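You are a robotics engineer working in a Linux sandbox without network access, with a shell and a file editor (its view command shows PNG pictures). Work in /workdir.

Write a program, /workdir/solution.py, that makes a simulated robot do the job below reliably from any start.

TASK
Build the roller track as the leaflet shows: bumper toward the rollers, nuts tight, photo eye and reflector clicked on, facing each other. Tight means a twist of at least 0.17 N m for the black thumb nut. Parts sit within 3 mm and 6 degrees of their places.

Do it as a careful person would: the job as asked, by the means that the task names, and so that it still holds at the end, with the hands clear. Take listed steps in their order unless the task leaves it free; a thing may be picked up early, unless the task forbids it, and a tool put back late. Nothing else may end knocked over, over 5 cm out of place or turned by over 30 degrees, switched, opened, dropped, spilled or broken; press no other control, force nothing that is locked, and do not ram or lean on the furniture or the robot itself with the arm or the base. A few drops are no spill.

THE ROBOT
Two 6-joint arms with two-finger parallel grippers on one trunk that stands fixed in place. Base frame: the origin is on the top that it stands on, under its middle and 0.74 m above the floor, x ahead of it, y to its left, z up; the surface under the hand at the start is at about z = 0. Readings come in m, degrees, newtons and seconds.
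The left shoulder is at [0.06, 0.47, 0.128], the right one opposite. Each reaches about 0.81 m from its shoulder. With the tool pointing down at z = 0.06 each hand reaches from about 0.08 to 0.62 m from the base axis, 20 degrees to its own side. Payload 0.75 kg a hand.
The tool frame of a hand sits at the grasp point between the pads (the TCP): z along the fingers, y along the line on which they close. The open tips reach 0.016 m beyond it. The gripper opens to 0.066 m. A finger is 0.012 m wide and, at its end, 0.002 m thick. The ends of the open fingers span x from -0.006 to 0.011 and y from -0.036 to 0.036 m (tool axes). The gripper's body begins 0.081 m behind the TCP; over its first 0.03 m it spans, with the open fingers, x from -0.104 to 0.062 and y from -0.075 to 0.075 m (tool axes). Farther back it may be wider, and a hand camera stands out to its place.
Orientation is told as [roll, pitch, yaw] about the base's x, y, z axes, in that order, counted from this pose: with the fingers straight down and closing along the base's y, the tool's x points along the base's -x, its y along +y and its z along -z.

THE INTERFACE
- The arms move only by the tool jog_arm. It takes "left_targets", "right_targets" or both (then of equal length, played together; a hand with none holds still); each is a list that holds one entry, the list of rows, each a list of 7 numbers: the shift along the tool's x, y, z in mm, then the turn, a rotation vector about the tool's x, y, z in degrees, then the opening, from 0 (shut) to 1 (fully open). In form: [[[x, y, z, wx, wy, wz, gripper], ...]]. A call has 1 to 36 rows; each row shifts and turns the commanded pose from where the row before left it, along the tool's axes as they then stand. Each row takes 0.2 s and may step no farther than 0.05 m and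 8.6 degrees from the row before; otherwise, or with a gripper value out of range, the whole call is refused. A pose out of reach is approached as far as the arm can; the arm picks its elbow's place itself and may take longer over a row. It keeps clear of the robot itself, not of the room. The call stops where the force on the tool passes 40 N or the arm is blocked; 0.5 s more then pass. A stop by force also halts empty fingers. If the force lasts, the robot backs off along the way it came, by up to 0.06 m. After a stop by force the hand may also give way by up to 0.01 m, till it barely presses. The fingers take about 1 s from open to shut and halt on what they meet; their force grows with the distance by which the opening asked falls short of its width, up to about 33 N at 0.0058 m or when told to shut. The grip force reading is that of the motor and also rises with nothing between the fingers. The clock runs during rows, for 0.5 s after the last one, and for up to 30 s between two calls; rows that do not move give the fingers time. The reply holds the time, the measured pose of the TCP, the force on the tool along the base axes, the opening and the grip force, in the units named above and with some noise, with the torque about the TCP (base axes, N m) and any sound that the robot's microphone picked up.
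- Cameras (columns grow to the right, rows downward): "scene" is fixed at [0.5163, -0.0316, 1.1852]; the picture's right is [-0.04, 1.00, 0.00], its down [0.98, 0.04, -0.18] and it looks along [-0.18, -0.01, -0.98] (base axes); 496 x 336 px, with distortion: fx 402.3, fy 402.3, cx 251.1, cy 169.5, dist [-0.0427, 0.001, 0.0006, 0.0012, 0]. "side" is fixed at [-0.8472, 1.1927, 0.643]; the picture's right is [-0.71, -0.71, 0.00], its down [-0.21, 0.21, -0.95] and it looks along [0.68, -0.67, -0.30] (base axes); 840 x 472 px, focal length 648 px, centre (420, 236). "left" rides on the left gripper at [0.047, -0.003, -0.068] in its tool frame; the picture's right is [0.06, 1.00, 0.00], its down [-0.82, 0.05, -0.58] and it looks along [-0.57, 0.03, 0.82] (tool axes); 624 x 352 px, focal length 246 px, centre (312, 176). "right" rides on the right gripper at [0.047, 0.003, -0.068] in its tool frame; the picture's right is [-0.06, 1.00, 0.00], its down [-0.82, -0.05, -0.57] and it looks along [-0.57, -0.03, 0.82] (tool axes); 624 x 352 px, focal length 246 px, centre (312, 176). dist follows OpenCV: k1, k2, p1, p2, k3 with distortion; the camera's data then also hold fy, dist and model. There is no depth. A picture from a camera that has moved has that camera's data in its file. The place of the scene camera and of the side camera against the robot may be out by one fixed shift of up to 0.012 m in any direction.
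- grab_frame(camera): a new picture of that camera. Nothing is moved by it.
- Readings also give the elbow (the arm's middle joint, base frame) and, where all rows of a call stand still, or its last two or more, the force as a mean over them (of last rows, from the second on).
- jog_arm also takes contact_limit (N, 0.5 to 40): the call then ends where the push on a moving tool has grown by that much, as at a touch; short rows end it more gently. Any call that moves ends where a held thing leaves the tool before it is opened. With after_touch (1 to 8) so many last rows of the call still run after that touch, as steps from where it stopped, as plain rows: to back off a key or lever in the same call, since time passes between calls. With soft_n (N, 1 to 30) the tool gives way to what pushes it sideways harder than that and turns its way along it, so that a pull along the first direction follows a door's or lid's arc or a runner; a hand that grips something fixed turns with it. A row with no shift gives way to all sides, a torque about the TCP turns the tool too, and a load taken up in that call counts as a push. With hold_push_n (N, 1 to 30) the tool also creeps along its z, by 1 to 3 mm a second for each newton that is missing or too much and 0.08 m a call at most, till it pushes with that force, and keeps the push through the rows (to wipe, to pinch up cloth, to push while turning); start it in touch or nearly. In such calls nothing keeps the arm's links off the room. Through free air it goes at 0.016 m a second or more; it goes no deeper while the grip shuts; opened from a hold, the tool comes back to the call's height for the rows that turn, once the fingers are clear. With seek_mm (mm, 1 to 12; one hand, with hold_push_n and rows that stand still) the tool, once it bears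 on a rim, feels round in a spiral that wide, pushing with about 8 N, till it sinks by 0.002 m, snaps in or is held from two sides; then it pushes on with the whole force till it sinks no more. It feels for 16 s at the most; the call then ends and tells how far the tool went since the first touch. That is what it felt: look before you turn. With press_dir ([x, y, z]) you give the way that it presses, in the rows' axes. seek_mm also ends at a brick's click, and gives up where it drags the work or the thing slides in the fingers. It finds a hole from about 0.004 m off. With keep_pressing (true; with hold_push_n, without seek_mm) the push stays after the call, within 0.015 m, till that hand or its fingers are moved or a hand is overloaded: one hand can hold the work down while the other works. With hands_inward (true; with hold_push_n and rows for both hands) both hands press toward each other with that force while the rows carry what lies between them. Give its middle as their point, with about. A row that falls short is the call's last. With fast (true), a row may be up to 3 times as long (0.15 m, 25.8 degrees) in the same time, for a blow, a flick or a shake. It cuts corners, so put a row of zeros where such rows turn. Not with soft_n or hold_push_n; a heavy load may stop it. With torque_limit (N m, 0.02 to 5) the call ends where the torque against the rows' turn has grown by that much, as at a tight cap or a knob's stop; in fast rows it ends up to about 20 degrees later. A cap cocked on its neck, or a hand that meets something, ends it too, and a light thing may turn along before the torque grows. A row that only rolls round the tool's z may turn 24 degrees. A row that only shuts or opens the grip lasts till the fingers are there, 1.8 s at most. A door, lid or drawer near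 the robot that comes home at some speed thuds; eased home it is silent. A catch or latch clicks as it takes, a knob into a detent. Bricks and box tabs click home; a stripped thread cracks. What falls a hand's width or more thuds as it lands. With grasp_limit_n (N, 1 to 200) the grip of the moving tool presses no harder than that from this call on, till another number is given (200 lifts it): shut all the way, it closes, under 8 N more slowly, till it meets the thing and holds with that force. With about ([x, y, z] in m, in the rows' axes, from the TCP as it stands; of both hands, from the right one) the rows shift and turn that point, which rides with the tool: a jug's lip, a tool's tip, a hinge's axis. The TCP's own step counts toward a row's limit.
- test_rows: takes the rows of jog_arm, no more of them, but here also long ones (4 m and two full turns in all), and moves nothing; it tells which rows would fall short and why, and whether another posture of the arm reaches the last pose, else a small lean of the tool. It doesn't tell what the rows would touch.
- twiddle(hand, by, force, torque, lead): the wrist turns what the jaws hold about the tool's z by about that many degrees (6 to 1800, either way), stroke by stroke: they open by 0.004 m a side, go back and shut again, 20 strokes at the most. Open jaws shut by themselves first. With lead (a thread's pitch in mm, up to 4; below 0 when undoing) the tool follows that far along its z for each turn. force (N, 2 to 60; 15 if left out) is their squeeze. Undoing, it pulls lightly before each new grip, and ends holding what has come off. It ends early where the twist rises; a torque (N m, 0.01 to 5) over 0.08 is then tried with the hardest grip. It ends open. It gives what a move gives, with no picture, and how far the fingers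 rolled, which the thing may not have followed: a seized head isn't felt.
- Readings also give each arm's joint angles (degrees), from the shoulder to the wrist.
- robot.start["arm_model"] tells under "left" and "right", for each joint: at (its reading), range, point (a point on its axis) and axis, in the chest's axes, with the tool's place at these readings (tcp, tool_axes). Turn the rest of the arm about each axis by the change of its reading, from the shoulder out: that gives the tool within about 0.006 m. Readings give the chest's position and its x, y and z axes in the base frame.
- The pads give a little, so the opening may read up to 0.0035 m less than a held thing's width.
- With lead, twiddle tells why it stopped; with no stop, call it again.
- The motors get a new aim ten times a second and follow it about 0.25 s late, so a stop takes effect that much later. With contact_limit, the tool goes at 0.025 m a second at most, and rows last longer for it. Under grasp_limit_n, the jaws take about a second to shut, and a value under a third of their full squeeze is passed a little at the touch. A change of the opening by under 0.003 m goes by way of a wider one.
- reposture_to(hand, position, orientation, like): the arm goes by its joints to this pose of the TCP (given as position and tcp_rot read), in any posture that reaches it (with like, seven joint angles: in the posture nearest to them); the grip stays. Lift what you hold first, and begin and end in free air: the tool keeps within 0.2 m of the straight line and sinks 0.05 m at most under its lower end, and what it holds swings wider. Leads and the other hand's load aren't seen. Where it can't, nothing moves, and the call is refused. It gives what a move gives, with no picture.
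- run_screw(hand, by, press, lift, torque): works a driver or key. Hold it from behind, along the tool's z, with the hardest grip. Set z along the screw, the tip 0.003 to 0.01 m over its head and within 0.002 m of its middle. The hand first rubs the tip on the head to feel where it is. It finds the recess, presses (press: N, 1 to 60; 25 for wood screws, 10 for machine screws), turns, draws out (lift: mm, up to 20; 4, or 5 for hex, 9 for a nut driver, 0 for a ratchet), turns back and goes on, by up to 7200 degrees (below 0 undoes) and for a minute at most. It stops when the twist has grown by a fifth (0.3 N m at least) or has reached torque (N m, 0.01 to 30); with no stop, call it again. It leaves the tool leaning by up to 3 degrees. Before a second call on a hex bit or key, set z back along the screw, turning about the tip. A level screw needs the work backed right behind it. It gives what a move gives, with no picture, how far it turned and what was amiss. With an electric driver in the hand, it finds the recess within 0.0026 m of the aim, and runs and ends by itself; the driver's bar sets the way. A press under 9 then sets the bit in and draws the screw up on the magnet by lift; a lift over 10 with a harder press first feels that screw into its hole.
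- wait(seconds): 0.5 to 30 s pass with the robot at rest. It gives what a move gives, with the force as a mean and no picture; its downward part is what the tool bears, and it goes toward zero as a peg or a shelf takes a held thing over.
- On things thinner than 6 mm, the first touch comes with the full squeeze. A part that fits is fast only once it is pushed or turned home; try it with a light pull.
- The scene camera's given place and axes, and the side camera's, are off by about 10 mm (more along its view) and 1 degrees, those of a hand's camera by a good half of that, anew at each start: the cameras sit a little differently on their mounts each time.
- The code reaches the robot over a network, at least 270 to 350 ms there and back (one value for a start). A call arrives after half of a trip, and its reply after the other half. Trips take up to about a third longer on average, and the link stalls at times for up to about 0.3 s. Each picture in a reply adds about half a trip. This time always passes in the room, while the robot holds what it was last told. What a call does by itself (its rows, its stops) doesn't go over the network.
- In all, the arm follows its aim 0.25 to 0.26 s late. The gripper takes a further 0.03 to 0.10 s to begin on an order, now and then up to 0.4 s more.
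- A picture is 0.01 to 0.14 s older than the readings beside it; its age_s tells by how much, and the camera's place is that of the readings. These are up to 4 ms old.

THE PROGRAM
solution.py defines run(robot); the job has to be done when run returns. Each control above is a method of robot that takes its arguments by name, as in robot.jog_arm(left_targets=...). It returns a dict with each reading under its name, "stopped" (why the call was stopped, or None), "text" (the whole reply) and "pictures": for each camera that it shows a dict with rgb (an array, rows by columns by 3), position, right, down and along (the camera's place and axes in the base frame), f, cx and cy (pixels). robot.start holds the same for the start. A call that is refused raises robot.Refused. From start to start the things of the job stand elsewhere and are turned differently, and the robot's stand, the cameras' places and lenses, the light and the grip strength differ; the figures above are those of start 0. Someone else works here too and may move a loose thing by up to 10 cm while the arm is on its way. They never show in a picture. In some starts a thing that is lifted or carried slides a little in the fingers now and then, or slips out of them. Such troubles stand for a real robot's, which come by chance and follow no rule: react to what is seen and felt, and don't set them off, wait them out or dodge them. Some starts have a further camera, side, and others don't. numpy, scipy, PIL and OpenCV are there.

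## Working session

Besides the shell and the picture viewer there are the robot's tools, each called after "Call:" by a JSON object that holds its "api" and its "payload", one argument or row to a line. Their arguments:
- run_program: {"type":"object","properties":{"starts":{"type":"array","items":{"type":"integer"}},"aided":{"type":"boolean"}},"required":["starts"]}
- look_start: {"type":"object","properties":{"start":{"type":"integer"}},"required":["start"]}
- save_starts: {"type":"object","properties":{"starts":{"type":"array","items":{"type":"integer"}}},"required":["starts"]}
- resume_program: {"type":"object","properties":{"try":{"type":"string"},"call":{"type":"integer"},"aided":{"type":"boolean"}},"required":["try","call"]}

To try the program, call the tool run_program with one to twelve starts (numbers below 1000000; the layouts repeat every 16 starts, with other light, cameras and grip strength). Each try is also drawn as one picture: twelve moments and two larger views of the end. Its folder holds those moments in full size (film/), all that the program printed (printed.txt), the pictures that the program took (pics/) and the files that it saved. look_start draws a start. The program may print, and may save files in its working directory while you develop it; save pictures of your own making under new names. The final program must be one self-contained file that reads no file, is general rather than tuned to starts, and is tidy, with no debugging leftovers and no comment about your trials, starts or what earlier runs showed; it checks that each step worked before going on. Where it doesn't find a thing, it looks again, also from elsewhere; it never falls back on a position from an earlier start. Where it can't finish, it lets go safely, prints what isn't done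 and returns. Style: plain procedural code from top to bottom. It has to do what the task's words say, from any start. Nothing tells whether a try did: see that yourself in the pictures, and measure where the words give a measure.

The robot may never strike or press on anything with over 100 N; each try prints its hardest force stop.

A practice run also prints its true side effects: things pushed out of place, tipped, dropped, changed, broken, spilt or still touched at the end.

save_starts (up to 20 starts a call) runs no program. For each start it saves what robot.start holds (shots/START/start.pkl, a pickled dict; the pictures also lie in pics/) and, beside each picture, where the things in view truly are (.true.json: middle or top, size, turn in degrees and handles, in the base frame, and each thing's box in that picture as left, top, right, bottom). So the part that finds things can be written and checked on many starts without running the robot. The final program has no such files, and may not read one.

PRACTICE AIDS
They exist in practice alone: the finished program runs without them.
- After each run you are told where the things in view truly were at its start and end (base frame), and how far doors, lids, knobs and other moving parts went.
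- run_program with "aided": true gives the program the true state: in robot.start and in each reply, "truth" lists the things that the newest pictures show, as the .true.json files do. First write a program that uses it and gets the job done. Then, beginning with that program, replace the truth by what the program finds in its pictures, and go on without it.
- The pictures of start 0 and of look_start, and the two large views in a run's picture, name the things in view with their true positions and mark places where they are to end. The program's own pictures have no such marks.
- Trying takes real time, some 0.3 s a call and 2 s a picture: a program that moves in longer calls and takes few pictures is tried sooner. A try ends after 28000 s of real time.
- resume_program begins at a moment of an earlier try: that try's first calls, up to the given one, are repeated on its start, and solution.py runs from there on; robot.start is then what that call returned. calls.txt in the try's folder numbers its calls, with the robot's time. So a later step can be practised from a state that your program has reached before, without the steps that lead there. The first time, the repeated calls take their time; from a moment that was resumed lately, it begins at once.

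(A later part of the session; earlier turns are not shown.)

```bash
cd /workdir && cat src/g_find.py
```

```text
# ---------------------------------------------------------------- finding things

CELLS = np.dstack([*np.mgrid[-100:760:2, -650:650:2], np.full((430, 650), 18)]).astype(np.float32)
ANY = (-9, 9)
COLOURS = dict(table=((-0.4, -0.1), (0.11, 0.35), (-0.6, 0.5)), white=((-0.15, 0.2), (-0.2, 0.12), (0.15, 9)), steel=((-0.2, 0.2), (-0.2, 0.15), (-0.4, 9)),
               teal=((-9, -0.12), (-9, 0.1), (-0.5, 9)), orange=((0.35, 9), (-9, -0.3), ANY), yellow=((-0.1, 0.4), (-9, -0.35), ANY),
               red=((0.3, 9), (-0.3, 9), ANY), blue=(ANY, (0.33, 9), ANY), black=((-0.2, 0.2), (-0.2, 0.16), (-9, -0.05)))
FACES = [spin(X, a) for a in (0, 90, 180, 270)]
BOXES = [spin(Z, a) @ face for a in range(0, 360, 30) for face in FACES + [spin(Y, 90), spin(Y, -90)]]
# Of each part: its colours, and then what it may look like from above: colour (None for dark), length, width, ways to rest.
LOOKS = {
    'rail': (['teal'], ('teal', 285, 14, FACES[:2])),
    'strip': (['steel'], ('white', 285, 16, FACES)),
    'end stop': (['yellow', 'black'], ('yellow', 136, 14, HALF_TURN), ('yellow', 136, 50, [a @ b for a in HALF_TURN for b in FACES[1::2]])),
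    'orange roller': (['orange'], ('orange', 108, 20, FACES[:1])),
    'steel roller': (['steel'], ('white', 112, 14, FACES[:1])),
    'photo eye': (['blue', 'red'], ('blue', 24, 24, BOXES)),
    'nut': (['black'], (None, 6, 6, FACES[::2]), (None, 22, 22, FACES[::2] + [spin(Z, a) @ spin(X, tilt) for a in range(0, 360, 30) for tilt in (45, 90)])),
    'reflector': (['black', 'red'], ('red', 20, 20, BOXES), (None, 26, 26, BOXES))}


def on_plane(pic, pixels, height):
    """Where the rays through these pixels meet a level plane."""
    rays = np.c_[(pixels - pic['centre']) / pic['f'], np.ones(len(pixels))] @ pic['pose'][:3, :3].T
    eye = pic['pose'][:3, 3]
    return eye + rays * (height - eye[2]) / np.minimum(rays[:, 2:], -0.05)


def patches(pic, value, levels, height):
    """The patches in which a value passes each level, as seen on a level plane: pose (x along the patch), length and width."""
    for level in levels:
        for contour in cv2.findContours((value > level).astype(np.uint8), cv2.RETR_LIST, cv2.CHAIN_APPROX_SIMPLE)[0]:
            if cv2.contourArea(contour, True) < -4:
                (x, y), (a, b), turn = cv2.minAreaRect(on_plane(pic, contour[:, 0], height)[:, :2].astype(np.float32))
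                if -80 < x < 720 and abs(y) < 680:
                    yield pose((x, y, height), (turn + 90 * (b > a)) * Z), max(a, b), min(a, b)


def level(T):
    return pose(T[:3, 3] * [1, 1, 0], heading(T[:3, 0]) * Z)


def on_table(pic, T):
    """A pose from a far camera, slid along the line of sight until it stands on the table."""
    sight = T[:3, 3] - pic['pose'][:3, 3]
    return level(shifted(T, -sight * T[2, 3] / sight[2]))


def spot_bed(pic):
    """Poses of the bed that suit a picture, best first. Its two long sides are bright."""
    bright = cv2.GaussianBlur(pic['rgb'][..., 1].astype(np.float32), (0, 0), 0.7)
    lines = np.array([[(x, y, 18) for x in range(-135, 136, 10)] for y in (-65, 65, -40, 40, -88, 88)])
    guesses = []
    for T, length, width in patches(pic, bright, np.percentile(bright, 99.7) * np.array([0.55, 0.7, 0.85]), 18):
        if 100 < length < 380 and width < 60:
            for x in np.arange(-10, 11) * 10:
                for y in (-65, 65):
                    guess = T @ pose((x, y, -18))
                    shades = sample(bright, project(pic, carry(inv(pic['pose']) @ guess, lines))).mean(1)
                    guesses.append((shades[:2].min() + shades[:2].mean() - 2 * shades[2:].max(), guess))
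    chosen = []
    for _, guess in sorted(guesses, key=lambda pair: -pair[0]):
        if len(chosen) < 3 and all(norm(guess[:3, 3] - T[:3, 3]) > 35 for T in chosen):
            chosen.append(guess)
    fits = [hunt(pic, built(), T @ flip, np.diag([12, 5, 10, 1, 1, 2])) for T in chosen for flip in HALF_TURN]
    return sorted(fits, key=lambda fit: -fit['match'])


def spot_leaflet(pic):
    fits = [hunt(pic, LEAFLET, pose((x, y, 0)), np.diag([20, 30, 5, 1, 1, 2])) for x in (440, 480, 520, 560, 600) for y in (-45, 45)]
    return max(fits, key=lambda fit: fit['match'])


def look_at(hand, target, distance, aside=0, slant=7):
    """A picture of a place, facing it from about this many degrees aside of the shoulder, or None if there is no room."""
    sight = carry(MOUNT[hand], distance * unit([0, -0.1, 1]))
    facing = heading(target - SHOULDER[hand]) + aside
    turns, pitches = np.mgrid[-160:161:20, -25:36:15].reshape(2, -1)
    poses = np.array([pose(target, (facing + turn) * Z) @ pose(turn=(180 + pitch) * Y) @ pose(-sight) for turn, pitch in zip(turns, pitches)])
    points = obstacles()
    costs = strain(hand, poses) + ((pitches - 35 + slant) / 30) ** 2 + (turns / 70) ** 2
    for k in np.argsort(costs):
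        if costs[k] < 9 and clearance(poses[k], gripper(0, 66), points) >= 20:
            park(other(hand))
            travel(hand, poses[k], None if held(hand) else 66)
            return look(hand)
    return None


def scene():
    return prepare(world['robot'].grab_frame(camera='scene')['pictures']['scene'])


def find_bed(hand):
    """Finds the bed in the scene picture, and then exactly in a hand's picture. Gives how far the two differ."""
    for each in HANDS:
        park(each)
    far = scene()
    for rough in (on_table(far, fit['pose'])[:3, 3] for fit in spot_bed(far)[:3]):
        for aside in (0, 60, -60):
            pic = look_at(hand, rough, 270, aside)
            for fit in spot_bed(pic)[:1] if pic else ():
                world['bed'] = level(fit['pose'])
                world['doubt'][30:, 30:] += np.diag([15, 15, 4]) ** 2
                if fit['match'] > 0.4 and sight_bed(pic) > 0.4:
                    return world['bed'][:3, 3] - rough
    raise Setback('the bed is not to be seen')


def calibrate():
    """Learns the cameras' mounts, the places of the leaflet and the bed, and how the arms' readings err."""
    pictures = world['robot'].start['pictures']
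    far = prepare(pictures['scene'])
    world['leaflet'] = on_table(far, spot_leaflet(far)['pose'])
    world['fixtures'] = fixtures()
    for hand in HANDS:
        if find_mount(hand, prepare(pictures[hand])) < 0.7:
            park(hand)
            find_mount(hand, look(hand))
    shift = find_bed('right')
    for hand, side in (('right', -1), ('left', 1)):
        pics = (look_at(hand, world['bed'][:3, 3] + (x, 40 * side, 0), 230, aside * side) for x, aside in ((0, 10), (50, -60), (-40, 80)))
        if sum(sight_bed(pic) > 0.4 for pic in pics if pic) < 2:
            raise Setback(f'the {hand} camera does not make out the bed')
    world['leaflet'] = shifted(world['leaflet'], shift)
    world['fixtures'] = fixtures()


def survey(aside):
    """Pictures of the whole table."""
    spots = [(290, 110), (110, 80), (50, 270), (170, 210), (230, 330), (270, 540), (400, 370), (510, 540), (570, 340), (440, 160)]
    pics = []
    for hand, side in (('left', 1), ('right', -1)):
        for x, y in spots:
            pic = look_at(hand, np.array([x, y * side, 0]), 290, aside * side)
            if pic:
                if abs(y) < 150:
                    sight_bed(pic)
                pics.append(pic)
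    return pics


def tints(pic, points):
    """What shows at these points: redness, blueness and brightness, judged by the table's blue, and the way to the fingers or the rim."""
    if 'tints' not in pic:
        red, green, blue = np.log(cv2.GaussianBlur(pic['rgb'], (0, 0), 0.6).astype(np.float32) + 8).transpose(2, 0, 1)
        tint = np.dstack([red - green, blue - green, green])
        v, u = np.mgrid[:green.shape[0]:4, :green.shape[1]:4]
        rays = np.c_[(np.c_[u.ravel(), v.ravel()] - pic['centre']) / pic['f'], np.ones(u.size)]
        free = ~hidden(np.zeros(3), 300 * rays, pic['fingers'], 1.5).reshape(u.shape)
        table = tint[::4, ::4][free]
        table = table[(table[:, 1] - table[:, 0] > 0.25) & (table[:, 1] > 0.1)]
        table = np.median(table, axis=0) - [-0.24, 0.21, 0] if len(table) > 200 else [0, 0, 4.8]
        free = cv2.distanceTransform(np.pad(free, 1).astype(np.uint8), cv2.DIST_L2, 3)[1:-1, 1:-1]
        pic['tints'] = (500 * np.dstack([tint - table, cv2.resize(4 * free - 4, green.shape[::-1]).clip(max=50)])).astype(np.int16)
    seen = carry(inv(pic['pose']), points)
    return sample(pic['tints'], project(pic, seen)) * (seen[..., 2:] > 0) / 500


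def suits(colour, tint):
    """How well tints suit a colour, from 0 to 1. Each of the three has a range, with soft ends."""
    low, high = np.array(COLOURS[colour]).T
    return (np.minimum(tint[..., :3] - low, high - tint[..., :3]) / [0.15, 0.12, 0.3] + 0.5).clip(0, 1).min(-1)


def plan_view(pics):
    """The table's tints from above, each cell from the pictures that see it most steeply."""
    total, weights = 0, 1e-30
    for pic in pics:
        tint = tints(pic, CELLS)
        weight = (tint[..., 3:].clip(0, 12) / 12) ** 2 * unit(pic['pose'][:3, 3] - CELLS)[..., 2:] ** 40
        total, weights = total + tint[..., :3] * weight, weights + weight
    return (total / weights).astype(np.float32)


def cells(points):
    index = ((points[..., :2] - CELLS[0, 0, :2]) / 2).round().astype(int).clip(0, np.array(CELLS.shape[:2]) - 1)
    return index[..., 0], index[..., 1]


def covered(points):
    """The cells of the plan view that lie under these points, or nearly."""
    mask = np.zeros(CELLS.shape[:2], np.uint8)
    mask[cells(points)] = 1
    return cv2.dilate(mask, np.ones((5, 5))) > 0


def zones(length, width, turn, half):
    """Weights for the mean over an oblong in the plan view, and over a band along each of its ends and sides."""
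    along, across = np.tensordot(spin(Z, -turn)[:2, :2], 2 * np.mgrid[-half:half + 1, -half:half + 1], 1)
    outs = np.array([along - length / 2, -along - length / 2, across - width / 2, -across - width / 2])
    side = outs.argmax(0)
    out = outs.max(0) - 6 * (length > 50) * (side < 2)
    areas = np.array([(0.5 - outs.max(0) / 2).clip(0, 1), *((out > 1.5) & (out < 4 + width / 4) & (side == k) for k in range(4))])
    return areas / areas.sum((1, 2), keepdims=True)


def peaks(value, length, width, taken):
    """The oblongs of this size in which a value of the plan view stands out from all sides: by how much, and their poses."""
    half = int(length / 4) + 8
    best, turns, found = np.zeros_like(value), np.zeros_like(value), []
    for turn in np.linspace(0, 180, int(length / width * 3.3) if length > width else 1, endpoint=False):
        score = cv2.filter2D(value, -1, np.tensordot([1, -0.1, -0.1, -0.4, -0.4], zones(length, width, turn, half), 1)) * ~taken
        best, turns = np.maximum(best, score), np.where(score > best, turn, turns)
    padded = np.pad(value, half, 'edge')
    while len(found) < 60 and best.max() > 0.08:
        i, j = np.unravel_index(best.argmax(), best.shape)
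        means = (zones(length, width, turns[i, j], half) * padded[i:i + 2 * half + 1, j:j + 2 * half + 1]).sum((1, 2))
        T = pose(CELLS[i, j] * [1, 1, 0], turns[i, j] * Z)
        found.append((means[0] - (means[1:].max() + np.sort(means[1:])[-2]) / 2, T))
        corners = carry(T, np.array([(-1, -1, 0), (-1, 1, 0), (1, 1, 0), (1, -1, 0)]) * (length / 2 + 8, width / 2 + 8, 0))
        cv2.fillConvexPoly(best, ((corners - CELLS[0, 0])[:, 1::-1] / 2).round().astype(np.int32), 0)
    return sorted(found, key=lambda peak: -peak[0])


def best_views(pics, points):
    """The pictures that show these points, the clearest first."""
    sizes = [np.mean(tints(pic, points)[:, 3] > 2) / norm(points.mean(0) - pic['pose'][:3, 3]) ** 3 for pic in pics]
    return [pics[k] for k in np.argsort(sizes)[::-1] if sizes[k] > 0.2 * max(sizes)]


@functools.cache
def painted(name):
    """Points on a part for each of its colours. The second colour is that of its last solid."""
    solids = KINDS[name]['shape']['solids']
    clouds = [cloud(dict(solids=some), 2) for some in ([solids[:-1], solids[-1:]] if len(LOOKS[name][0]) > 1 else [solids])]
    return [points[np.random.default_rng(0).choice(len(points), 150)] for points in clouds]


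def colouring(name, T, pics):
    """How well the pictures bear out the colours of a part at T."""
    solids, votes = moved(dict(KINDS[name]['shape'], edges=[], tubes=[]), T)['solids'], []
    for colour, points in zip(LOOKS[name][0], painted(name)):
        points, agree = carry(T, points), []
        for pic in pics:
            tint = tints(pic, points)
            agree.extend(suits(colour, tint[(tint[:, 3] > 0) & ~hidden(pic['pose'][:3, 3], points, solids, -0.3)]))
        votes.append((np.sum(agree) + 3) / (len(agree) + 10))
    return np.mean(votes)


def on_shine(pic, T, spread):
    """Draws a steel roller's pose onto the bright line that runs down its middle, and narrows the spread to suit."""
    across = unit(np.cross(carry(inv(T), pic['pose'][:3, 3]), X))
    xs, ways = np.mgrid[-46:47:4, -12:12.1:0.5]
    tint = tints(pic, carry(T, xs[..., None] * X + ways[..., None] * across))
    shine = np.maximum(0, tint[..., 2] - tint[..., 2].max(1, keepdims=True) + 0.2) ** 2
    shown = (tint[..., 3].min(1) > 0) & (np.ptp(tint[..., 2], axis=1) > 0.3) & (shine[:, [0, -1]].max(1) == 0)
    if shown.sum() < 8:
        return T, spread
    halves = np.array_split(np.c_[xs[:, 0], (shine * ways).sum(1) / shine.sum(1)][shown], 2)
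    xs, ways = np.array([np.median(half, axis=0) for half in halves]).T
    J = np.array([np.r_[across, np.radians(np.cross(x * X, across))] for x in xs])
    told = J.T @ np.linalg.inv([[1.7, 1.5], [1.5, 1.7]])
    doubt = np.linalg.inv(np.linalg.inv(spread @ spread.T) + told @ J)
    return T @ step(doubt @ told @ ways), np.linalg.cholesky(doubt)


def examine(name, T, spread, pics, witnesses):
    """Fits a part to one picture after another. Gives the weight of the evidence, how well edges and colours suit, and the pose."""
    matches, counts = [], []
    for pic in pics if name == 'steel roller' else ():
        T, spread = on_shine(pic, T, spread)
    for pic in pics:
        fit = track(pic, KINDS[name]['shape'], T, spread, pic['blocking'], 2)
        matches.append(fit['match'])
        counts.append(fit['count'] + 0.1)
        if fit['match'] > 0.3:
            left = np.linalg.inv(np.linalg.inv(spread @ spread.T) + fit['told'])
            T, spread = fit['pose'], np.linalg.cholesky(left + np.diag([1, 1, 1, 0.4, 0.4, 0.4]) ** 2)
    score = np.average(matches, weights=counts) * (0.3 + 0.7 * colouring(name, T, witnesses))
    return score * np.sqrt(np.mean(counts)), score, T


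def over_bed(point):
    return (np.abs(carry(inv(world['bed']), point)[:2]) < (175, 80)).all()


def recognise(name, spot, rests, pics):
    """The most likely pose of a part that rests in one of these ways at a spot, and how likely it is."""
    its, guesses = KINDS[name], []
    on_bed = over_bed(spot[:3, 3])
    floor, doubt = (25, 15) if on_bed else (4, 4)
    pics = best_views(pics, carry(spot, its['cloud'][::11] - its['middle'] + (floor + 10) * Z))[:4]
    for rest in rests if pics else ():
        T = spot @ rest @ pose(-its['middle'])
        T = shifted(T, (floor - carry(T, its['cloud'])[:, 2].min()) * Z)
        spread = loose(T, its['middle'], np.array([5, 5, doubt]), np.array([5, 5, 12] if its['small'] else [2, 2, 2]) * (1 + on_bed))
        guesses.append(examine(name, T, spread, pics[:1], pics))
    guesses = [T for _, _, T in sorted(guesses, key=lambda guess: -guess[0])[:4]]
    fits = [examine(name, T, loose(T, its['middle'], np.array([2.5, 2.5, doubt]), 6 if its['small'] else 2), pics + pics[:1], pics) for T in guesses]
    return max(fits, key=lambda fit: fit[0], default=(0, 0, spot))[1:]


def missing(name):
    return KINDS[name]['count'] - sum(thing['kind'] == name for thing in world['things'])


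def overlaps(thing, others):
    """Whether a thing's middle lies within one of the others."""
    for each in others:
        its = KINDS[each['kind']]
        if (np.abs(carry(inv(where(each)), middle(thing)) - its['middle']) < np.ptp(its['cloud'], axis=0) / 2 + 3).all():
            return True
    return False


def take_stock(pics):
    """Adds the parts that the pictures show and that are not known yet, the long ones first."""
    plan = plan_view(pics)
    at_leaflet = carry(inv(world['leaflet']), CELLS)
    blue = cv2.erode((suits('table', plan) > 0.5).astype(np.uint8), np.ones((7, 7)))
    world['bare'] = world['bare'] | (blue > 0)
    barred = ((at_leaflet[..., 0] > -8) & (np.abs(at_leaflet[..., 1]) < 222)) | ((CELLS[..., 0] < 50) & (np.abs(CELLS[..., 1]) < 55))
    barred |= norm((np.abs(CELLS) - SHOULDER['left'])[..., :2]) < 100
    if blue.any():
        barred |= cv2.fillConvexPoly(np.ones_like(blue), cv2.convexHull(cv2.findNonZero(blue)), 0) > 0
    taken = barred | covered(carry(world['bed'], BED_CLOUD[(BED_CLOUD[:, 2] > 12) | (np.abs(BED_CLOUD[:, 1]) > 76)]))
    for name in filter(missing, LOOKS):
        lying, fits = [thing for thing in world['things'] if thing['on'] not in HANDS], []
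        for thing in lying:
            taken |= covered(carry(where(thing), KINDS[thing['kind']]['cloud']))
        for pic in pics:
            pic['blocking'] = [part for thing in lying for part in solids_of(thing)]
        for colour, length, width, rests in LOOKS[name][1:]:
            value = suits(colour, plan) if colour else -plan[..., 1:].sum(-1).clip(-1.2, 0.3)
            for contrast, spot in peaks(value.astype(np.float32), length, width, taken)[:missing(name) + (3 if colour else 8)]:
                if contrast > 0.05:
                    score, T = recognise(name, spot, rests, pics)
                    thing = dict(kind=name, on='table', pose=T)
                    misses = sum(kind == name and norm(middle(thing) - point) < 8 for kind, point in world['misses'])
                    fits.append(dict(thing, score=score * 0.7 ** misses * (1 if KINDS[name]['small'] else min(1, contrast / 0.4))))
        log('  stock', name, *(f"{t['score']:.2f}" for t in sorted(fits, key=lambda fit: -fit['score'])[:missing(name) + 2]))
        for thing in sorted(fits, key=lambda fit: -fit['score']):
            if missing(name) and thing['score'] > 0.85 * KINDS[name]['faint'] and not barred[cells(middle(thing))] and not overlaps(thing, world['things']):
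                world['things'].append(thing)


def nearest_hand(point):
    return min(HANDS, key=lambda hand: norm(point - SHOULDER[hand]))


def inspect(thing):
    """Looks closely at a small part from three sides, and works out anew how it lies."""
    spot = middle(thing)
    pics = list(filter(None, (look_at(nearest_hand(spot), spot, 160, aside, 40) for aside in (-115, 0, 115))))
    for pic in pics:
        pic['blocking'] = blocking(pic, [t for t in world['things'] if t is not thing])
    score, T = recognise(thing['kind'], pose(spot * [1, 1, 0]), LOOKS[thing['kind']][-1][-1], pics)
    log('INSPECT', score, unstep(inv(where(thing)) @ T), T[2, :3])
    if score < 0.7 * KINDS[thing['kind']]['faint']:
        lose(thing, 'is not where it was')
    thing.update(pose=T, inspected=True)


def loose_parts(name):
    return [thing for thing in world['things'] if thing['kind'] == name and thing['on'] == 'table']


def search_table(name):
    """Looks for parts that are not known: around where one went missing, and if none of this kind turns up, everywhere."""
    if world['lost'] is not None:
        spot = world['lost'] * [1, 1, 0]
        take_stock(list(filter(None, (look_at(nearest_hand(spot), spot, 290, aside) for aside in (0, 70, -70)))))
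        world['lost'] = None
    if not loose_parts(name):
        world['things'] = [thing for thing in world['things'] if thing['on'] != 'table']
        world['surveys'] += 1
        take_stock(survey((0, 70, -70, 35)[world['surveys'] % 4]))
```

```bash
cd /workdir && cat src/h_work.py
```

```text
# ---------------------------------------------------------------- taking, handing over and putting down

def set_grip(hand, opening, **options):
    return play(hand, [arms[hand]['aim']], opening, **options)


def let_go(hand, opening):
    """Opens the fingers and draws them back."""
    set_grip(hand, opening)
    follow(hand, [tool(hand) @ pose(-25 * Z), within_reach(hand, shifted(tool(hand) @ pose(-35 * Z), 15 * Z))], mm=15)


def close_on(way):
    """From a little short of a grip, moves in and closes the fingers. Tells whether they hold the thing's width."""
    hand, thing = way['hand'], way['thing']
    grip = where(thing) @ way['grip']
    follow(hand, [grip @ pose(-35 * Z), grip @ pose(-19 * Z)], way['opening'], 15)
    hold_at(hand, grip @ pose(-19 * Z), min(1.5, (way['opening'] - way['width']) / 6), 2.5, 4, 16 * Z)
    follow(hand, [grip], mm=8, free=False)
    if carry(tool(hand), 16 * Z)[2] > carry(grip, 16 * Z)[2] + 1.5:
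        follow(hand, [shifted(grip, -1 * Z)], free=False)
    log('at grip', unstep(inv(grip) @ tool(hand)))
    set_grip(hand, 0, grasp_limit_n=200)
    log('closed', arms[hand]['opening'], way['width'])
    if not -4 < arms[hand]['opening'] - way['width'] < 2.5:
        let_go(hand, way['opening'])
        return False
    hand_over(thing, hand)
    thing.update(pose=shifted(thing['pose'], -(thing['pose'] @ way['grip'])[1, 3] * Y), width=way['width'], k=way['k'], match=0.7)
    return True


def look_again(hand, thing):
    """A second look, from elsewhere, at a thing that did not show where it should be."""
    pic = look_at(hand, middle(thing), 190, 40)
    if not (pic and observe(thing, pic, 5, 4)):
        world['misses'].append((thing['kind'], middle(thing)))
        lose(thing, 'is not where it was')


def take(way):
    """Picks a thing up as planned, after a close look at it and its neighbours."""
    hand, thing = way['hand'], way['thing']
    park(other(hand))
    views = [within_reach(hand, where(thing) @ way['grip'] @ pose((x, 0, z))) for x, z in ((25, -55), (0, -55), (25, -35), (0, -35), (-20, -45))]
    view = max(views, key=lambda T: min(10, clearance(T, gripper(0, 56), obstacles())))
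    travel(hand, view, 56)
    pic = look(hand)
    if not observe(thing, pic, 4, 2):
        look_again(hand, thing)
        travel(hand, view, 56)
        pic = look(hand)
        observe(thing, pic, 1.5, 1)
    for near in world['things']:
        if near is not thing and near['on'] == 'table' and norm(carry(where(near), KINDS[near['kind']]['cloud']) - view[:3, 3]).min() < 75:
            observe(near, pic, 3, 1.5)
    way = hold(thing, hand, way['k'], obstacles(thing))
    log('hold', way['cost'], way['opening'])
    if not np.isfinite(way['cost']):
        raise Setback(f"there is no room to grip the {thing['kind']}")
    thing['home'] = where(thing)
    if not close_on(way):
        raise Setback(f"the fingers missed the {thing['kind']}")
    follow(hand, [shifted(tool(hand), 15 * Z), within_reach(hand, shifted(tool(hand), 55 * Z))], mm=15)
    observe_held(thing, look(hand))


def pass_across(way):
    """Gives the held thing to the other hand."""
    giver, thing, then = way['hand'], way['thing'], way['then']
    taker = other(giver)
    park(taker)
    travel(giver, way['meeting'] @ inv(thing['pose']))
    observe_held(thing, look(giver))
    travel(taker, where(thing) @ then['grip'] @ pose(-100 * Z), 56)
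    follow(taker, [where(thing) @ then['grip'] @ pose(-45 * Z)], mm=25)
    pose_held = thing['pose']
    passed = observe(thing, look(taker), 4, 2) and close_on(then)
    if passed:
        let_go(giver, way['width'] + 20)
    empty = giver if passed else taker
    follow(empty, [tool(empty) @ pose(-50 * Z)])
    park(empty)
    if not passed:
        thing['pose'] = pose_held
        raise Setback(f"the other hand did not get the {thing['kind']}")
    observe_held(thing, look(taker))


def set_down(thing, spot):
    hand = thing['on']
    _, end, opening = plan_place(hand, thing, inv(thing['pose']), thing['width'], spot, obstacles())
    if end is None:
        raise Setback(f"the {thing['kind']} cannot be put down")
    travel(hand, shifted(end, 25 * Z) @ inv(thing['pose']))
    observe_held(thing, look(hand))
    follow(hand, [shifted(end, height * Z) @ inv(thing['pose']) for height in (15, -3)], mm=5, free=False)
    thing.update(on='table', pose=end)
    let_go(hand, opening)


def fetch(name, place):
    """Gets a part into a grip that suits its place. One that lies on the bed comes first."""
    for _ in range(4):
        things = list(filter(None, map(held, HANDS)))
        if not things and (world['lost'] is not None or not loose_parts(name)):
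            search_table(name)
        things = things or [t for t in loose_parts(name) if over_bed(middle(t))] or loose_parts(name)
        if not things:
            raise Setback(f'no {name} was found')
        if name in CLICKING and 'inspected' not in things[0]:
            inspect(things[0])
        way = plan(things, world['bed'] @ place)
        thing = way['thing']
        log('PLAN', name, way['hand'], way['cost'], 'then' in way, 'spot' in way, middle(thing), 'lean', angle((where(thing) @ way['grip'])[:3, 2], -Z), 'x', way['grip'][0, 3])
        if thing['on'] == 'table':
            take(way)
        if 'then' in way:
            pass_across(way)
        if 'spot' not in way:
            return thing
        set_down(thing, way['spot'])
    raise Setback(f'the {name} could not be brought into the right grip')


# ---------------------------------------------------------------- fitting

def above(thing, end, height, aside=(0, 0, 0)):
    """The tool's pose that holds a thing this high over its place on the bed."""
    return world['bed'] @ shifted(end, height * Z + aside) @ inv(thing['pose'])


def gaps(thing, end):
    """How far a thing's two key points are from their places, in the bed's axes."""
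    keys = KINDS[thing['kind']]['keys']
    return carry(inv(world['bed']) @ where(thing), keys) - carry(end, keys)


def unsettle_bed(mm):
    world['doubt'][30:, 30:] += np.diag([mm, mm, mm / 3]) ** 2


def sight_both(thing):
    """Matches a held thing and the bed to one picture. Tells whether the bed showed."""
    pic = look(thing['on'])
    observe_held(thing, pic)
    return sight_bed(pic) > 0.36


def bring_over(thing, end):
    """Carries a thing to above its place, by way of a pose from which the bed is in plain view."""
    hand, its = thing['on'], KINDS[thing['kind']]
    height = max(its['entry'] + 30, 80 - carry(end, its['cloud'])[:, 2].min())
    aside = unit(carry(inv(world['bed']), SHOULDER[hand]) - end[:3, 3]) * [30, 30, 0]
    park(other(hand))
    travel(hand, above(thing, end, height, aside))
    if not sight_both(thing):
        unsettle_bed(5)
        if not sight_both(thing):
            find_bed(other(hand))
            raise Setback('the bed is not where it was')
    follow(hand, [above(thing, end, height), above(thing, end, its['entry'] + 7)], mm=20)


def thread_in(thing, end):
    """Lowers a thing until it has started into its place, with a small spiral if it comes to rest on a rim."""
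    hand, its = thing['on'], KINDS[thing['kind']]
    entry = its['entry']
    spiral = [0.2 * t * np.array([np.cos(t), np.sin(t), 0]) for t in np.linspace(0, 6 * np.pi, 30)]
    for _ in range(3):
        sight_both(thing)
        ok = hold_at(hand, above(thing, end, entry + 4), 0.6, 2, 5, carry(thing['pose'], its['keys']))
        log('hover', ok, gaps(thing, end).ravel())
        for asides in ([], spiral):
            follow(hand, [above(thing, end, entry - 7, aside) for aside in asides + [0 * Z]], mm=4, free=False)
            sight_both(thing)
            log('wiggled' if asides else 'down', gaps(thing, end).ravel())
            if gaps(thing, end)[:, 2].max() < entry - 3:
                return
        unsettle_bed(1)
        follow(hand, [shifted(tool(hand), 10 * Z)], mm=5, free=False)
    raise Setback(f"the {thing['kind']} does not go in")


def clicked():
    return world['heard'].rfind('snap') > world['heard'].rfind('pop')


def push_home(thing, end):
    """Lowers a thing onto its seat. The photo eye and the reflector are pushed on until they are heard to snap."""
    world['heard'] = ''
    for push in dict(nut=[-3]).get(thing['kind'], range(2, 15, 2) if thing['kind'] in CLICKING else [2]):
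        follow(thing['on'], [above(thing, end, -push)], mm=5, free=False)
        log('seated', push, gaps(thing, end).ravel(), arms[thing['on']]['force'])
        if clicked():
            break


def sits(thing, place):
    """Whether a thing is at its place, or, if it is a nut, on its stud."""
    T = inv(world['bed']) @ where(thing)
    end = min(place @ KINDS[thing['kind']]['twins'], key=lambda end: norm(unstep(inv(end) @ T)[3:]))
    off, turn = gaps(thing, end), unstep(inv(end) @ T)[3:]
    log('result', off.ravel(), turn)
    if thing['kind'] == 'nut':
        return norm(off[0, :2]) < 2.5 and off[0, 2] < 9 and norm(turn[:2]) < 10
    return np.abs(off).max() < 2.5 and ('roller' in thing['kind'] or norm(turn) < 5)


def put(thing, place):
    """Fits a held thing, lets go of it and checks that it sits."""
    hand = thing['on']
    cost, end, opening = plan_place(hand, thing, inv(thing['pose']), thing['width'], world['bed'] @ place, obstacles())
    if end is None:
        set_down(thing, plan_away(thing))
        raise Setback(f"the {thing['kind']} has turned in the fingers")
    end = inv(world['bed']) @ end
    log('place', cost, opening, 'lean', angle(above(thing, end, 0)[:3, 2], -Z))
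    bring_over(thing, end)
    thread_in(thing, end)
    push_home(thing, end)
    thing.update(on='table', pose=world['bed'] @ shifted(end, 5 * (thing['kind'] == 'nut') * Z))
    let_go(hand, opening)
    pic = look(hand)
    unsettle_bed(0.5)
    hand_over(thing, 'bed')
    sight_bed(pic)
    hand_over(thing, 'table')
    if not observe(thing, pic, 1.5, 1) or not sits(thing, place):
        look_again(hand, thing)
        if not sits(thing, place):
            raise Setback(f"the {thing['kind']} does not sit in its place")
    if thing['kind'] in CLICKING and not clicked():
        raise Setback(f"the {thing['kind']} has not clicked on")
    thing.update(on='bed', pose=shifted(end, gaps(thing, end)[0, 2] * (thing['kind'] == 'nut') * Z))


# ---------------------------------------------------------------- tightening

def over_nut(hand, nut, roll, aside=0.0):
    """The pose with the fingertips at a nut's rim and the wrist at this roll. The tool leans only if it must, to reach."""
    T = pose(where(nut)[:3, 3] + 19.5 * Z, 180 * Y)
    short = within_reach(hand, T)[:3, 3] - T[:3, 3]
    T = turned(T, np.degrees(np.cross(Z, short) / 212), carry(T, 12 * Z))
    return T @ spin(Z, roll - joints_for(hand, T)[5]) @ pose(-aside * X)


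def plan_strokes(nut):
    """The hand that turns a nut best, and the wrist's rolls between which it stays clear of what stands near."""
    ways, rolls = [], np.arange(-150, 151, 10)
    for hand in HANDS:
        poses = [over_nut(hand, nut, roll) for roll in rolls]
        marks = ''.join(' o'[int(clearance(T, gripper(0, 66), world['fixtures']) > 12)] for T in poses)
        arc = max(marks.split(' '), key=len)
        cost = angle(poses[15][:3, 2], -Z) + min(strain(hand, poses[15]), 9) + 30 / (len(arc) + 0.1)
        ways.append((cost, hand, rolls[marks.index(arc)], rolls[marks.index(arc) + len(arc) - 1]))
    return min(ways)[1:]


def roll_wrist(hand, by, **options):
    count = int(abs(by) / 22) + 1
    return play(hand, [arms[hand]['aim'] @ spin(Z, by * (k + 1) / count) for k in range(count)], **options)


def nut_gap(hand, nut, place):
    """Looks how high a nut stands over its seat."""
    pic = look(hand)
    unsettle_bed(0.3)
    sight_bed(pic)
    seen = observe(nut, pic, 1.2, 1)
    log('NUT', seen, gaps(nut, place)[0])
    gap = gaps(nut, place)[0, 2]
    nut['pose'] = shifted(place, max(gap, 0) * Z)
    if not seen:
        raise Setback('a nut is not to be seen on its stud')
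    return gap


def tighten(nut, place):
    """Runs a nut down in long, light strokes, and then turns it with a hard grip until the twist has risen."""
    hand, first, last = plan_strokes(nut)
    log('STROKES', hand, first, last)
    park(other(hand))
    travel(hand, within_reach(hand, shifted(over_nut(hand, nut, first), 30 * Z)), 40)
    gap = nut_gap(hand, nut, place)
    for _ in range(3000 // max(last - first, 40)):
        if gap < 0.8:
            break
        hold_at(hand, over_nut(hand, nut, first), 0.7, 1.5, 5, 12 * Z)
        set_grip(hand, 0, grasp_limit_n=12)
        reply = roll_wrist(hand, last - first, torque_limit=0.12)
        log('ROLLED', reply[hand + '_moment'][2], arms[hand]['opening'], gaps(dict(nut, on=hand, pose=pose(19.5 * Z)), place)[0])
        set_grip(hand, 36)
        roll_wrist(hand, first - joints_for(hand, tool(hand))[5])
        gap = nut_gap(hand, nut, place)
        if reply['stopped']:
            break
    rolls, twists = np.linspace(*np.clip((first + last) / 2 + np.array([-60, 60]), first, last), 13), []
    for _ in range(14):
        follow(hand, [over_nut(hand, nut, roll, 2) for roll in np.linspace(joints_for(hand, tool(hand))[5], rolls[0], 5)[1:]])
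        hold_at(hand, over_nut(hand, nut, rolls[0], 2), 0.7, 1.5, 5, 12 * Z)
        set_grip(hand, 0, grasp_limit_n=200)
        reply = follow(hand, [over_nut(hand, nut, roll, 2) for roll in rolls[1:]], free=False, torque_limit=0.3)
        twists.append(reply[hand + '_moment'][2])
        log('HARD', twists[-1], bool(reply['stopped']), arms[hand]['opening'], arms[hand]['force'], gaps(dict(nut, on=hand, pose=pose((2, 0, 19.5))), place)[0])
        set_grip(hand, 36)
        gap = nut_gap(hand, nut, place)
        if gap < 1 and sum(twist > 0.2 for twist in twists) >= 2:
            break
    else:
        raise Setback('a nut does not come tight')
    reply = note(world['robot'].twiddle(hand=hand, by=90, force=15, torque=0.3, lead=1))
    lose_aim(hand)
    log('TWIDDLE', reply['stopped'], gaps(dict(nut, on=hand, pose=pose((2, 0, 19.5))), place)[0])
    let_go(hand, 40)
    nut_gap(hand, nut, place)


# ---------------------------------------------------------------- the job

def draw_back():
    """After a setback: opens empty fingers a little, and lifts the hands out of the work."""
    unsettle_bed(1.5)
    for hand in sorted(HANDS, key=lambda hand: held(hand) is not None):
        if not held(hand):
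            set_grip(hand, max(arms[hand]['opening'] + 6, 66 * arms[hand]['grip']))
        if tool(hand)[2, 3] < 120:
            follow(hand, [shifted(tool(hand), 20 * Z), within_reach(hand, shifted(tool(hand), (130 - tool(hand)[2, 3]) * Z))], mm=12)


def persist(what, action, *arguments):
    """Does a step, and takes it up again after a setback. Tells whether it got done."""
    for attempt in range(8):
        try:
            if attempt:
                draw_back()
            action(*arguments)
            return True
        except (Setback, world['robot'].Refused) as why:
            print(f'{what}: {why}')
    return False


def install(name, place):
    put(fetch(name, place), place)


def make_tight(place):
    tighten(min((t for t in world['things'] if t['kind'] == 'nut'), key=lambda nut: norm(gaps(nut, place)[0])), place)


def plan_away(thing):
    """A free spot at which a held thing can be put down."""
    points, spots = obstacles(), [thing['home']] + sorted(free_spots(thing), key=lambda spot: -spot[2, 2])
    return next((spot for spot in spots if plan_place(thing['on'], thing, inv(thing['pose']), thing['width'], spot, points, 9)[1] is not None), spots[0])


def stand_clear():
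    for thing in list(filter(None, map(held, HANDS))):
        set_down(thing, plan_away(thing))
    for hand in HANDS:
        park(hand)


def run(robot):
    begin(robot)
    steps = [('find the bed', calibrate)]
    undone = [] if persist(*steps.pop()) else ['everything, as the bed was not found']
    for group in places() if not undone else ():
        hand = 'right' if 'roller' in group[0][0] else 'left'
        group.sort(key=lambda part: -norm((world['bed'] @ part[1])[:3, 3] - SHOULDER[hand]))
        steps += [(f'fit the {name}', install, name, place) for name, place in group]
        steps += [('tighten the nut', make_tight, place) for name, place in group if name == 'nut']
    while steps and persist(*steps[0]):
        steps.pop(0)
    undone += [what for what, *_ in steps]
    persist('take the hands away', stand_clear)
    print('Not done: ' + '; '.join(undone) if undone else 'The roller track is built.')
```

```bash
cd /workdir && cat dev/hook.py dev/full.py tools/show.py tools/dv.py; ls runs | tail -20; df -h . | tail -1; free -m
```

```text
import pickle,time,sys,traceback,os
np.set_printoptions(precision=2,suppress=True,linewidth=200)
_LOG=open('log.txt','w',buffering=1)
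_S=dict(n=0,pics=0,t=0,cur=None)
_print=print
def log(*a): _print(f"[{_S['n']} {_S['t']:.0f}s]",*a,file=_LOG)
def down(x,y,z,yaw=0,pitch=0): return pose((x,y,z),(0,0,yaw))@pose(turn=(0,180+pitch,0))
def truth(name):
    return [t for t in world['truth'] if name in t['name']]
class _R:
    def __init__(s,r): s.r=r; s.start=r.start; s.Refused=r.Refused
    def __getattr__(s,k):
        f=getattr(s.r,k)
        def g(**a):
            if _S['t']>_S.get('limit',1e9): raise Exception('dev time limit')
            r=f(**a); _S['n']+=1; _S['t']=r.get('time',_S['t'])
            if 'truth' in r: world['truth']=r['truth']['things'] if isinstance(r['truth'],dict) else r['truth']
            if k=='grab_frame':
                _flush(); _S['pics']+=1; p=r['pictures'][a['camera']]; _S['raw']=p
            elif k!='test_rows':
                h=a.get('hand') or ('left' if 'left_targets' in a else 'right')
                extra=[l for l in r['text'].split('\n') if not l.startswith(('left_','right_','time','chest')) and 'joints allow' not in l]
                if extra or _S.get('verbose'): log('  >',k,{x:v for x,v in a.items() if 'targets' not in x},'F',r[h+'_ft_force'],'M',r[h+'_moment'],'open',r[h+'_opening'],r[h+'_gripper_force'],' / '.join(extra))
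            return r
        return g
def _flush():
    c=_S['cur']
    if c: pickle.dump(c,open(f"p{c['no']:03d}.pkl",'wb'))
    _S['cur']=None
_look0=look
def look(hand):
    pic=_look0(hand); _S['cur']=dict(no=_S['pics'],call=_S['n'],raw=_S['raw'],hand=hand,pose=pic['pose'],mount=arms[hand]['mount'],opening=arms[hand]['opening'],fits=[]); return pic
_hunt0=hunt
def hunt(pic,shape,T,spread,others=(),**k):
    t=time.process_time(); f=_hunt0(pic,shape,T,spread,others,**k)
    name=([n for n,v in globals().items() if v is shape]+['BED'])[0]
    if _S['cur']: _S['cur']['fits'].append(dict(name=name,prior=inv(pic['pose'])@T,view=inv(pic['pose'])@f['pose'],spread=spread,match=f['match'],others=[(carry(inv(pic['pose']),c),p@pic['pose']) for c,p in others] if name=='ROLLER' else ()))
    log(f"  p{_S['pics']} {name} m{f['match']:.2f} n{f['count']}",unstep(inv(T)@f['pose']),'sd',np.sqrt(np.diag(np.linalg.inv(f['told']+1e-4*np.eye(6)))).round(1),f"{time.process_time()-t:.1f}s"); return f
def checkpoint(name):
    pickle.dump((arms,{k:v for k,v in world.items() if k!='robot'},_S['n']),open(f'ck_{name}.pkl','wb')); log('CHECKPOINT',name)
def restore(robot,f):
    a,w,n=pickle.load(open('/workdir/runs/'+f,'rb')); arms.update(a); world.update(w,robot=robot); _S['n']=n
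def dev(f):
    def run(robot):
        t=robot.start.get('truth')
        if t: world['truth']=t['things'] if isinstance(t,dict) else t
        try: f(_R(robot))
        except Exception: log(traceback.format_exc()); _print(traceback.format_exc()[-150:])
        _flush()
    return run
def view(hand,target,d,yaw,lean):
    T=down(0,0,0,yaw,35-lean); T[:3,3]=np.array(target)-T[:3,:3]@(MOUNT[hand][:3,3]+MOUNT[hand][:3,2]*d); return T
def tpose(t,dz=0): return pose(np.array(t['centre'])*1000+[0,0,dz],(0,0,t['yaw']))
def wspread(T,mm,deg):
    R=T[:3,:3].T; S=np.zeros((6,6)); S[:3,:3]=R*mm; S[3:,3:]=R*deg; return S

_play0=play
_MV=open('moves.txt','w')
def play(hand,aims,grip=None,**o):
    a=arms[hand]; before=joints(hand,a['read']); a0=joints(hand,a['aim']); sag=a['sag'].copy(); who=sys._getframe(1).f_code.co_name+'<'+sys._getframe(2).f_code.co_name
    try: return _play0(hand,aims,grip,**o)
    finally: _print(_S['n'],_S['t'],hand,who,len(aims),int(held(hand) is not None),*np.r_[before,a0,joints(hand,aims[-1]),joints(hand,a['read']),sag,a['force']].round(3),file=_MV,flush=True)
_hold0=hold_at
def hold_at(hand,T,mm=0.6,high=2.0,tries=6,point=(0,0,0)):
    e=[]; ok=False
    for k in range(tries+1):
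        off=carry(tool(hand),np.reshape(point,(-1,3)))-carry(T,np.reshape(point,(-1,3))); e.append(off[norm(off[:,:2]).argmax()].round(1))
        if norm(off[:,:2]).max()<mm and np.abs(off[:,2]).max()<high: ok=True; break
        if k<tries: follow(hand,[T])
    log('  hold_at',ok,*e); return ok
_S['limit']=2300
def print(*a): log('PRINT',*a)
_persist=persist
def persist(what,*a):
    log('=====',what,f'cpu {time.process_time():.0f}'); r=_persist(what,*a); _S['step']=_S.get('step',0)+1; checkpoint(f"{_S['step']:02d}"); return r
run=dev(run)
# show.py rundir scale cols nos... -> v/a.png  (red: fit, green: prior with -p; -n no overlay)
exec(open('/workdir/tools/dv.py').read())
A=[a for a in sys.argv[1:] if not a.startswith('-')]; d=glob.glob('/workdir/runs/'+A[0]+'*')[0]; s=float(A[1]); c=int(A[2]); ims=[]
for no in A[3:]:
    no,*crop=no.split(':')
    r=pickle.load(open(f'{d}/p{int(no):03d}.pkl','rb')); p=prepare(r['raw']); p['pose']=np.eye(4)
    if 'mount' in r: p['fingers']=moved(fingers(r['opening']),inv(r['mount']))['solids']
    it=[(globals()[f['name']],f['view'],(255,0,0) if f['match']>.36 else (255,0,255)) for f in r['fits']]
    if '-p' in sys.argv: it=[(globals()[f['name']],f['prior'],(0,255,0)) for f in r['fits']]+it
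    if '-n' in sys.argv: it=[]
    z=float(crop[2]) if crop else s; im=draw(p,it,z)
    if crop:
        w,h=int(624*s),int(352*s); u=int(np.clip(float(crop[0])*z-w/2,0,im.shape[1]-w)); v=int(np.clip(float(crop[1])*z-h/2,0,im.shape[0]-h)); im=im[v:v+h,u:u+w].copy()
    ims.append(label(im,f"{no} c{r['call']} "+' '.join(f"{f['name'][:3]}{f['match']:.2f}" for f in r['fits'][:6])))
sheet('/workdir/v/a.png',ims,c)
import os; os.environ['OPENBLAS_NUM_THREADS']='1'
import glob,pickle,sys,time,json
import numpy as np, cv2
np.set_printoptions(precision=2,suppress=True,linewidth=170)
for _f in sorted(glob.glob('/workdir/src/*.py')): exec(compile(open(_f).read(),_f,'exec'))
def draw(pic,items,s=2,gamma=0.7,others=()):
    im=cv2.resize((255*(pic['rgb']/255.)**gamma).astype(np.uint8),None,fx=s,fy=s,interpolation=cv2.INTER_CUBIC)
    for it in items:
        shape,T=it[:2]; col=it[2] if len(it)>2 else (255,0,0)
        f=outline(pic,shape,T,others)
        if len(f)==0: continue
        for p in project(pic,carry(inv(pic['pose'])@T,f[:,:3])):
            cv2.circle(im,tuple(int(v) for v in ((p+.5)*s-.5)*16),int(8*max(1,s/2)),col,-1,cv2.LINE_AA,4)
    return im
def label(im,t): cv2.putText(im,str(t),(4,14),0,0.5,(255,255,0),1); return im
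def sheet(f,ims,c):
    h=max(i.shape[0] for i in ims); w=max(i.shape[1] for i in ims)
    W=np.zeros((h*((len(ims)+c-1)//c),w*c,3),np.uint8)
    for k,i in enumerate(ims): W[k//c*h:k//c*h+i.shape[0],k%c*w:k%c*w+i.shape[1]]=i
    cv2.imwrite(f,W[:,:,::-1])
MOUNT0={h:frame(np.array([s*.0600,.9982,0]),np.array([-.574,s*.0345,.818]),[47,-s*3,-68]) for h,s in(('left',1),('right',-1))}
def rpy(a): return Rotation.from_euler('xyz',a,degrees=True).as_matrix()@np.diag([-1.,1,-1])
def stpose(st,h):
    T=np.eye(4); T[:3,:3]=rpy(st[h+'_tcp_rot']); T[:3,3]=np.array(st[h+'_position'])*1000; return T
def load(f):
    L=pickle.load(open(f,'rb')); P=[]; M={}
    for l in L:
        p=prepare(l['pic']); p.update(cam=l['cam'],tag=l['tag'],st=l['st'],truth=l.get('truth')); P.append(p)
        h=l['cam']
        if h in MOUNT0:
            p['opening']=l['st'][h+'_opening']*1000
            if h not in M:
                p['pose']=MOUNT0[h]
                b=max((track(p,finger_edges(p['opening']),pose((0,0,z)),np.diag([4,3,3,.4,.4,.4])) for z in(-10,-5,0,5,10)),key=lambda f:f['match'])
                M[h]=inv(b['pose'])@MOUNT0[h]; print(h,'mount',unstep(b['pose']),b['match'])
            p['mount']=M[h]; p['tool']=p['read']@inv(MOUNT0[h]); p['pose']=p['tool']@M[h]
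            p['fingers']=moved(fingers(p['opening']),inv(M[h]))['solids']
    return P
def wspread(T,centre,mm,deg):
    "spread in shape frame for world-axis shifts and turns about centre"
    R=T[:3,:3].T; c=carry(inv(T),centre); S=np.zeros((6,6)); S[:3,:3]=R*mm; S[3:,3:]=R*deg; S[:3,3:]=np.radians(np.cross(c,S[3:,3:].T)).T; return S
def shapefit(make,P0,pics,Ts,fixed=(),iters=4,reach=(3,2,2,1.5,1.5,1.5),others=None,sig=3):
    "joint fit of shape parameters and per-picture poses"
    p=dict(P0); K=[k for k in p if k not in fixed]; Ts=list(Ts)
    for it in range(iters):
        S=make(p); dS=[make(dict(p,**{k:p[k]+.002})) for k in K]
        H=np.zeros((len(K)+6*len(pics),)*2); g=np.zeros(len(H)); ms=[]
        for j,pic in enumerate(pics):
            f=outline(pic,S,Ts[j],others[j] if others else (),gap=1.5); px,n,mv=linearise(pic,Ts[j],f); way,cl=nearest_edges(pic,px,n,reach[it]); Jp=np.einsum('ni,nij->nj',n,mv)
            eye=carry(inv(Ts[j]),pic['pose'][:3,3])
            def allpts(S):
                o=[np.vstack(S['edges'])[:,:6]]
                for a,b,r in S['tubes']:
                    ax=unit(b-a); out=eye-a-ax*((eye-a)@ax); near=min(.9,r/norm(out))
                    for s in(-1,1):
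                        rim=r*(near*unit(out)+s*np.sqrt(1-near**2)*np.cross(ax,unit(out))); o.append(edge(a+rim,b+rim,Z,Z)['edges'][0][:,:6])
                return np.vstack(o)
            A=allpts(S); from scipy.spatial import cKDTree; idx=cKDTree(A).query(f)[1]
            J=np.zeros((len(f),len(H))); J[:,len(K)+6*j:][:,:6]=Jp
            for k,s in enumerate(dS):
                B=allpts(s)
                if len(B)==len(A): J[:,k]=((B-A)[idx,:3]*Jp[:,:3]).sum(1)/.002
            w=cl/(1+(way/(.4*reach[it]))**2)**2; H+=(J.T*w)@J; g+=(J.T*w)@way; ms.append(np.mean(cl*np.exp(-(way/.8)**2)))
        H[range(len(K)),range(len(K))]+=1/sig**2; H+=np.eye(len(H))*1e-3
        d=np.linalg.solve(H,g)
        for k,v in zip(K,d): p[k]+=v
        Ts=[T@step(v) for T,v in zip(Ts,d[len(K):].reshape(-1,6))]
    sd=np.sqrt(np.diag(np.linalg.inv(H)))
    print(' '.join(f'{k}={p[k]:.2f}({s:.2f})' for k,s in zip(K,sd)),np.array(ms))
    return p,Ts
def loadp(run,no):
    d=glob.glob('/workdir/runs/'+run+'*')[0]; r=pickle.load(open(f'{d}/p{int(no):03d}.pkl','rb')); p=prepare(r['raw']); p['no']=no; p['rec']=r
    if 'mount' in r: p.update(pose=r['pose'],hand=r['hand'],fingers=moved(fingers(r['opening']),inv(r['mount']))['solids'])
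    return p
def ray(p,u,v): return p['pose'][:3,:3]@np.r_[(np.array([u,v])-p['centre'])/p['f'],1]
def ground(p,u,v,z=0): r=ray(p,u,v); o=p['pose'][:3,3]; return o+r*(z-o[2])/r[2]
def tri(*obs):
    A=np.zeros((3,3)); b=np.zeros(3)
    for p,u,v in obs: r=unit(ray(p,u,v)); M=np.eye(3)-np.outer(r,r); A+=M; b+=M@p['pose'][:3,3]
    return np.linalg.solve(A,b)
def log(*a): pass
018_start39
018_start41
019_start48
019_start49
019_start50
019_start51
019_start52
019_start53
020_start48
020_start49
020_start50
020_start51
020_start52
020_start53
021_start54
021_start56
021_start58
021_start59
021_start62
021_start66
/dev/vda        252G  4.0G   78G   5% /
               total        used        free      shared  buff/cache   available
Mem:            3987         312        3747          13         101        3674
Swap:              0           0           0
```

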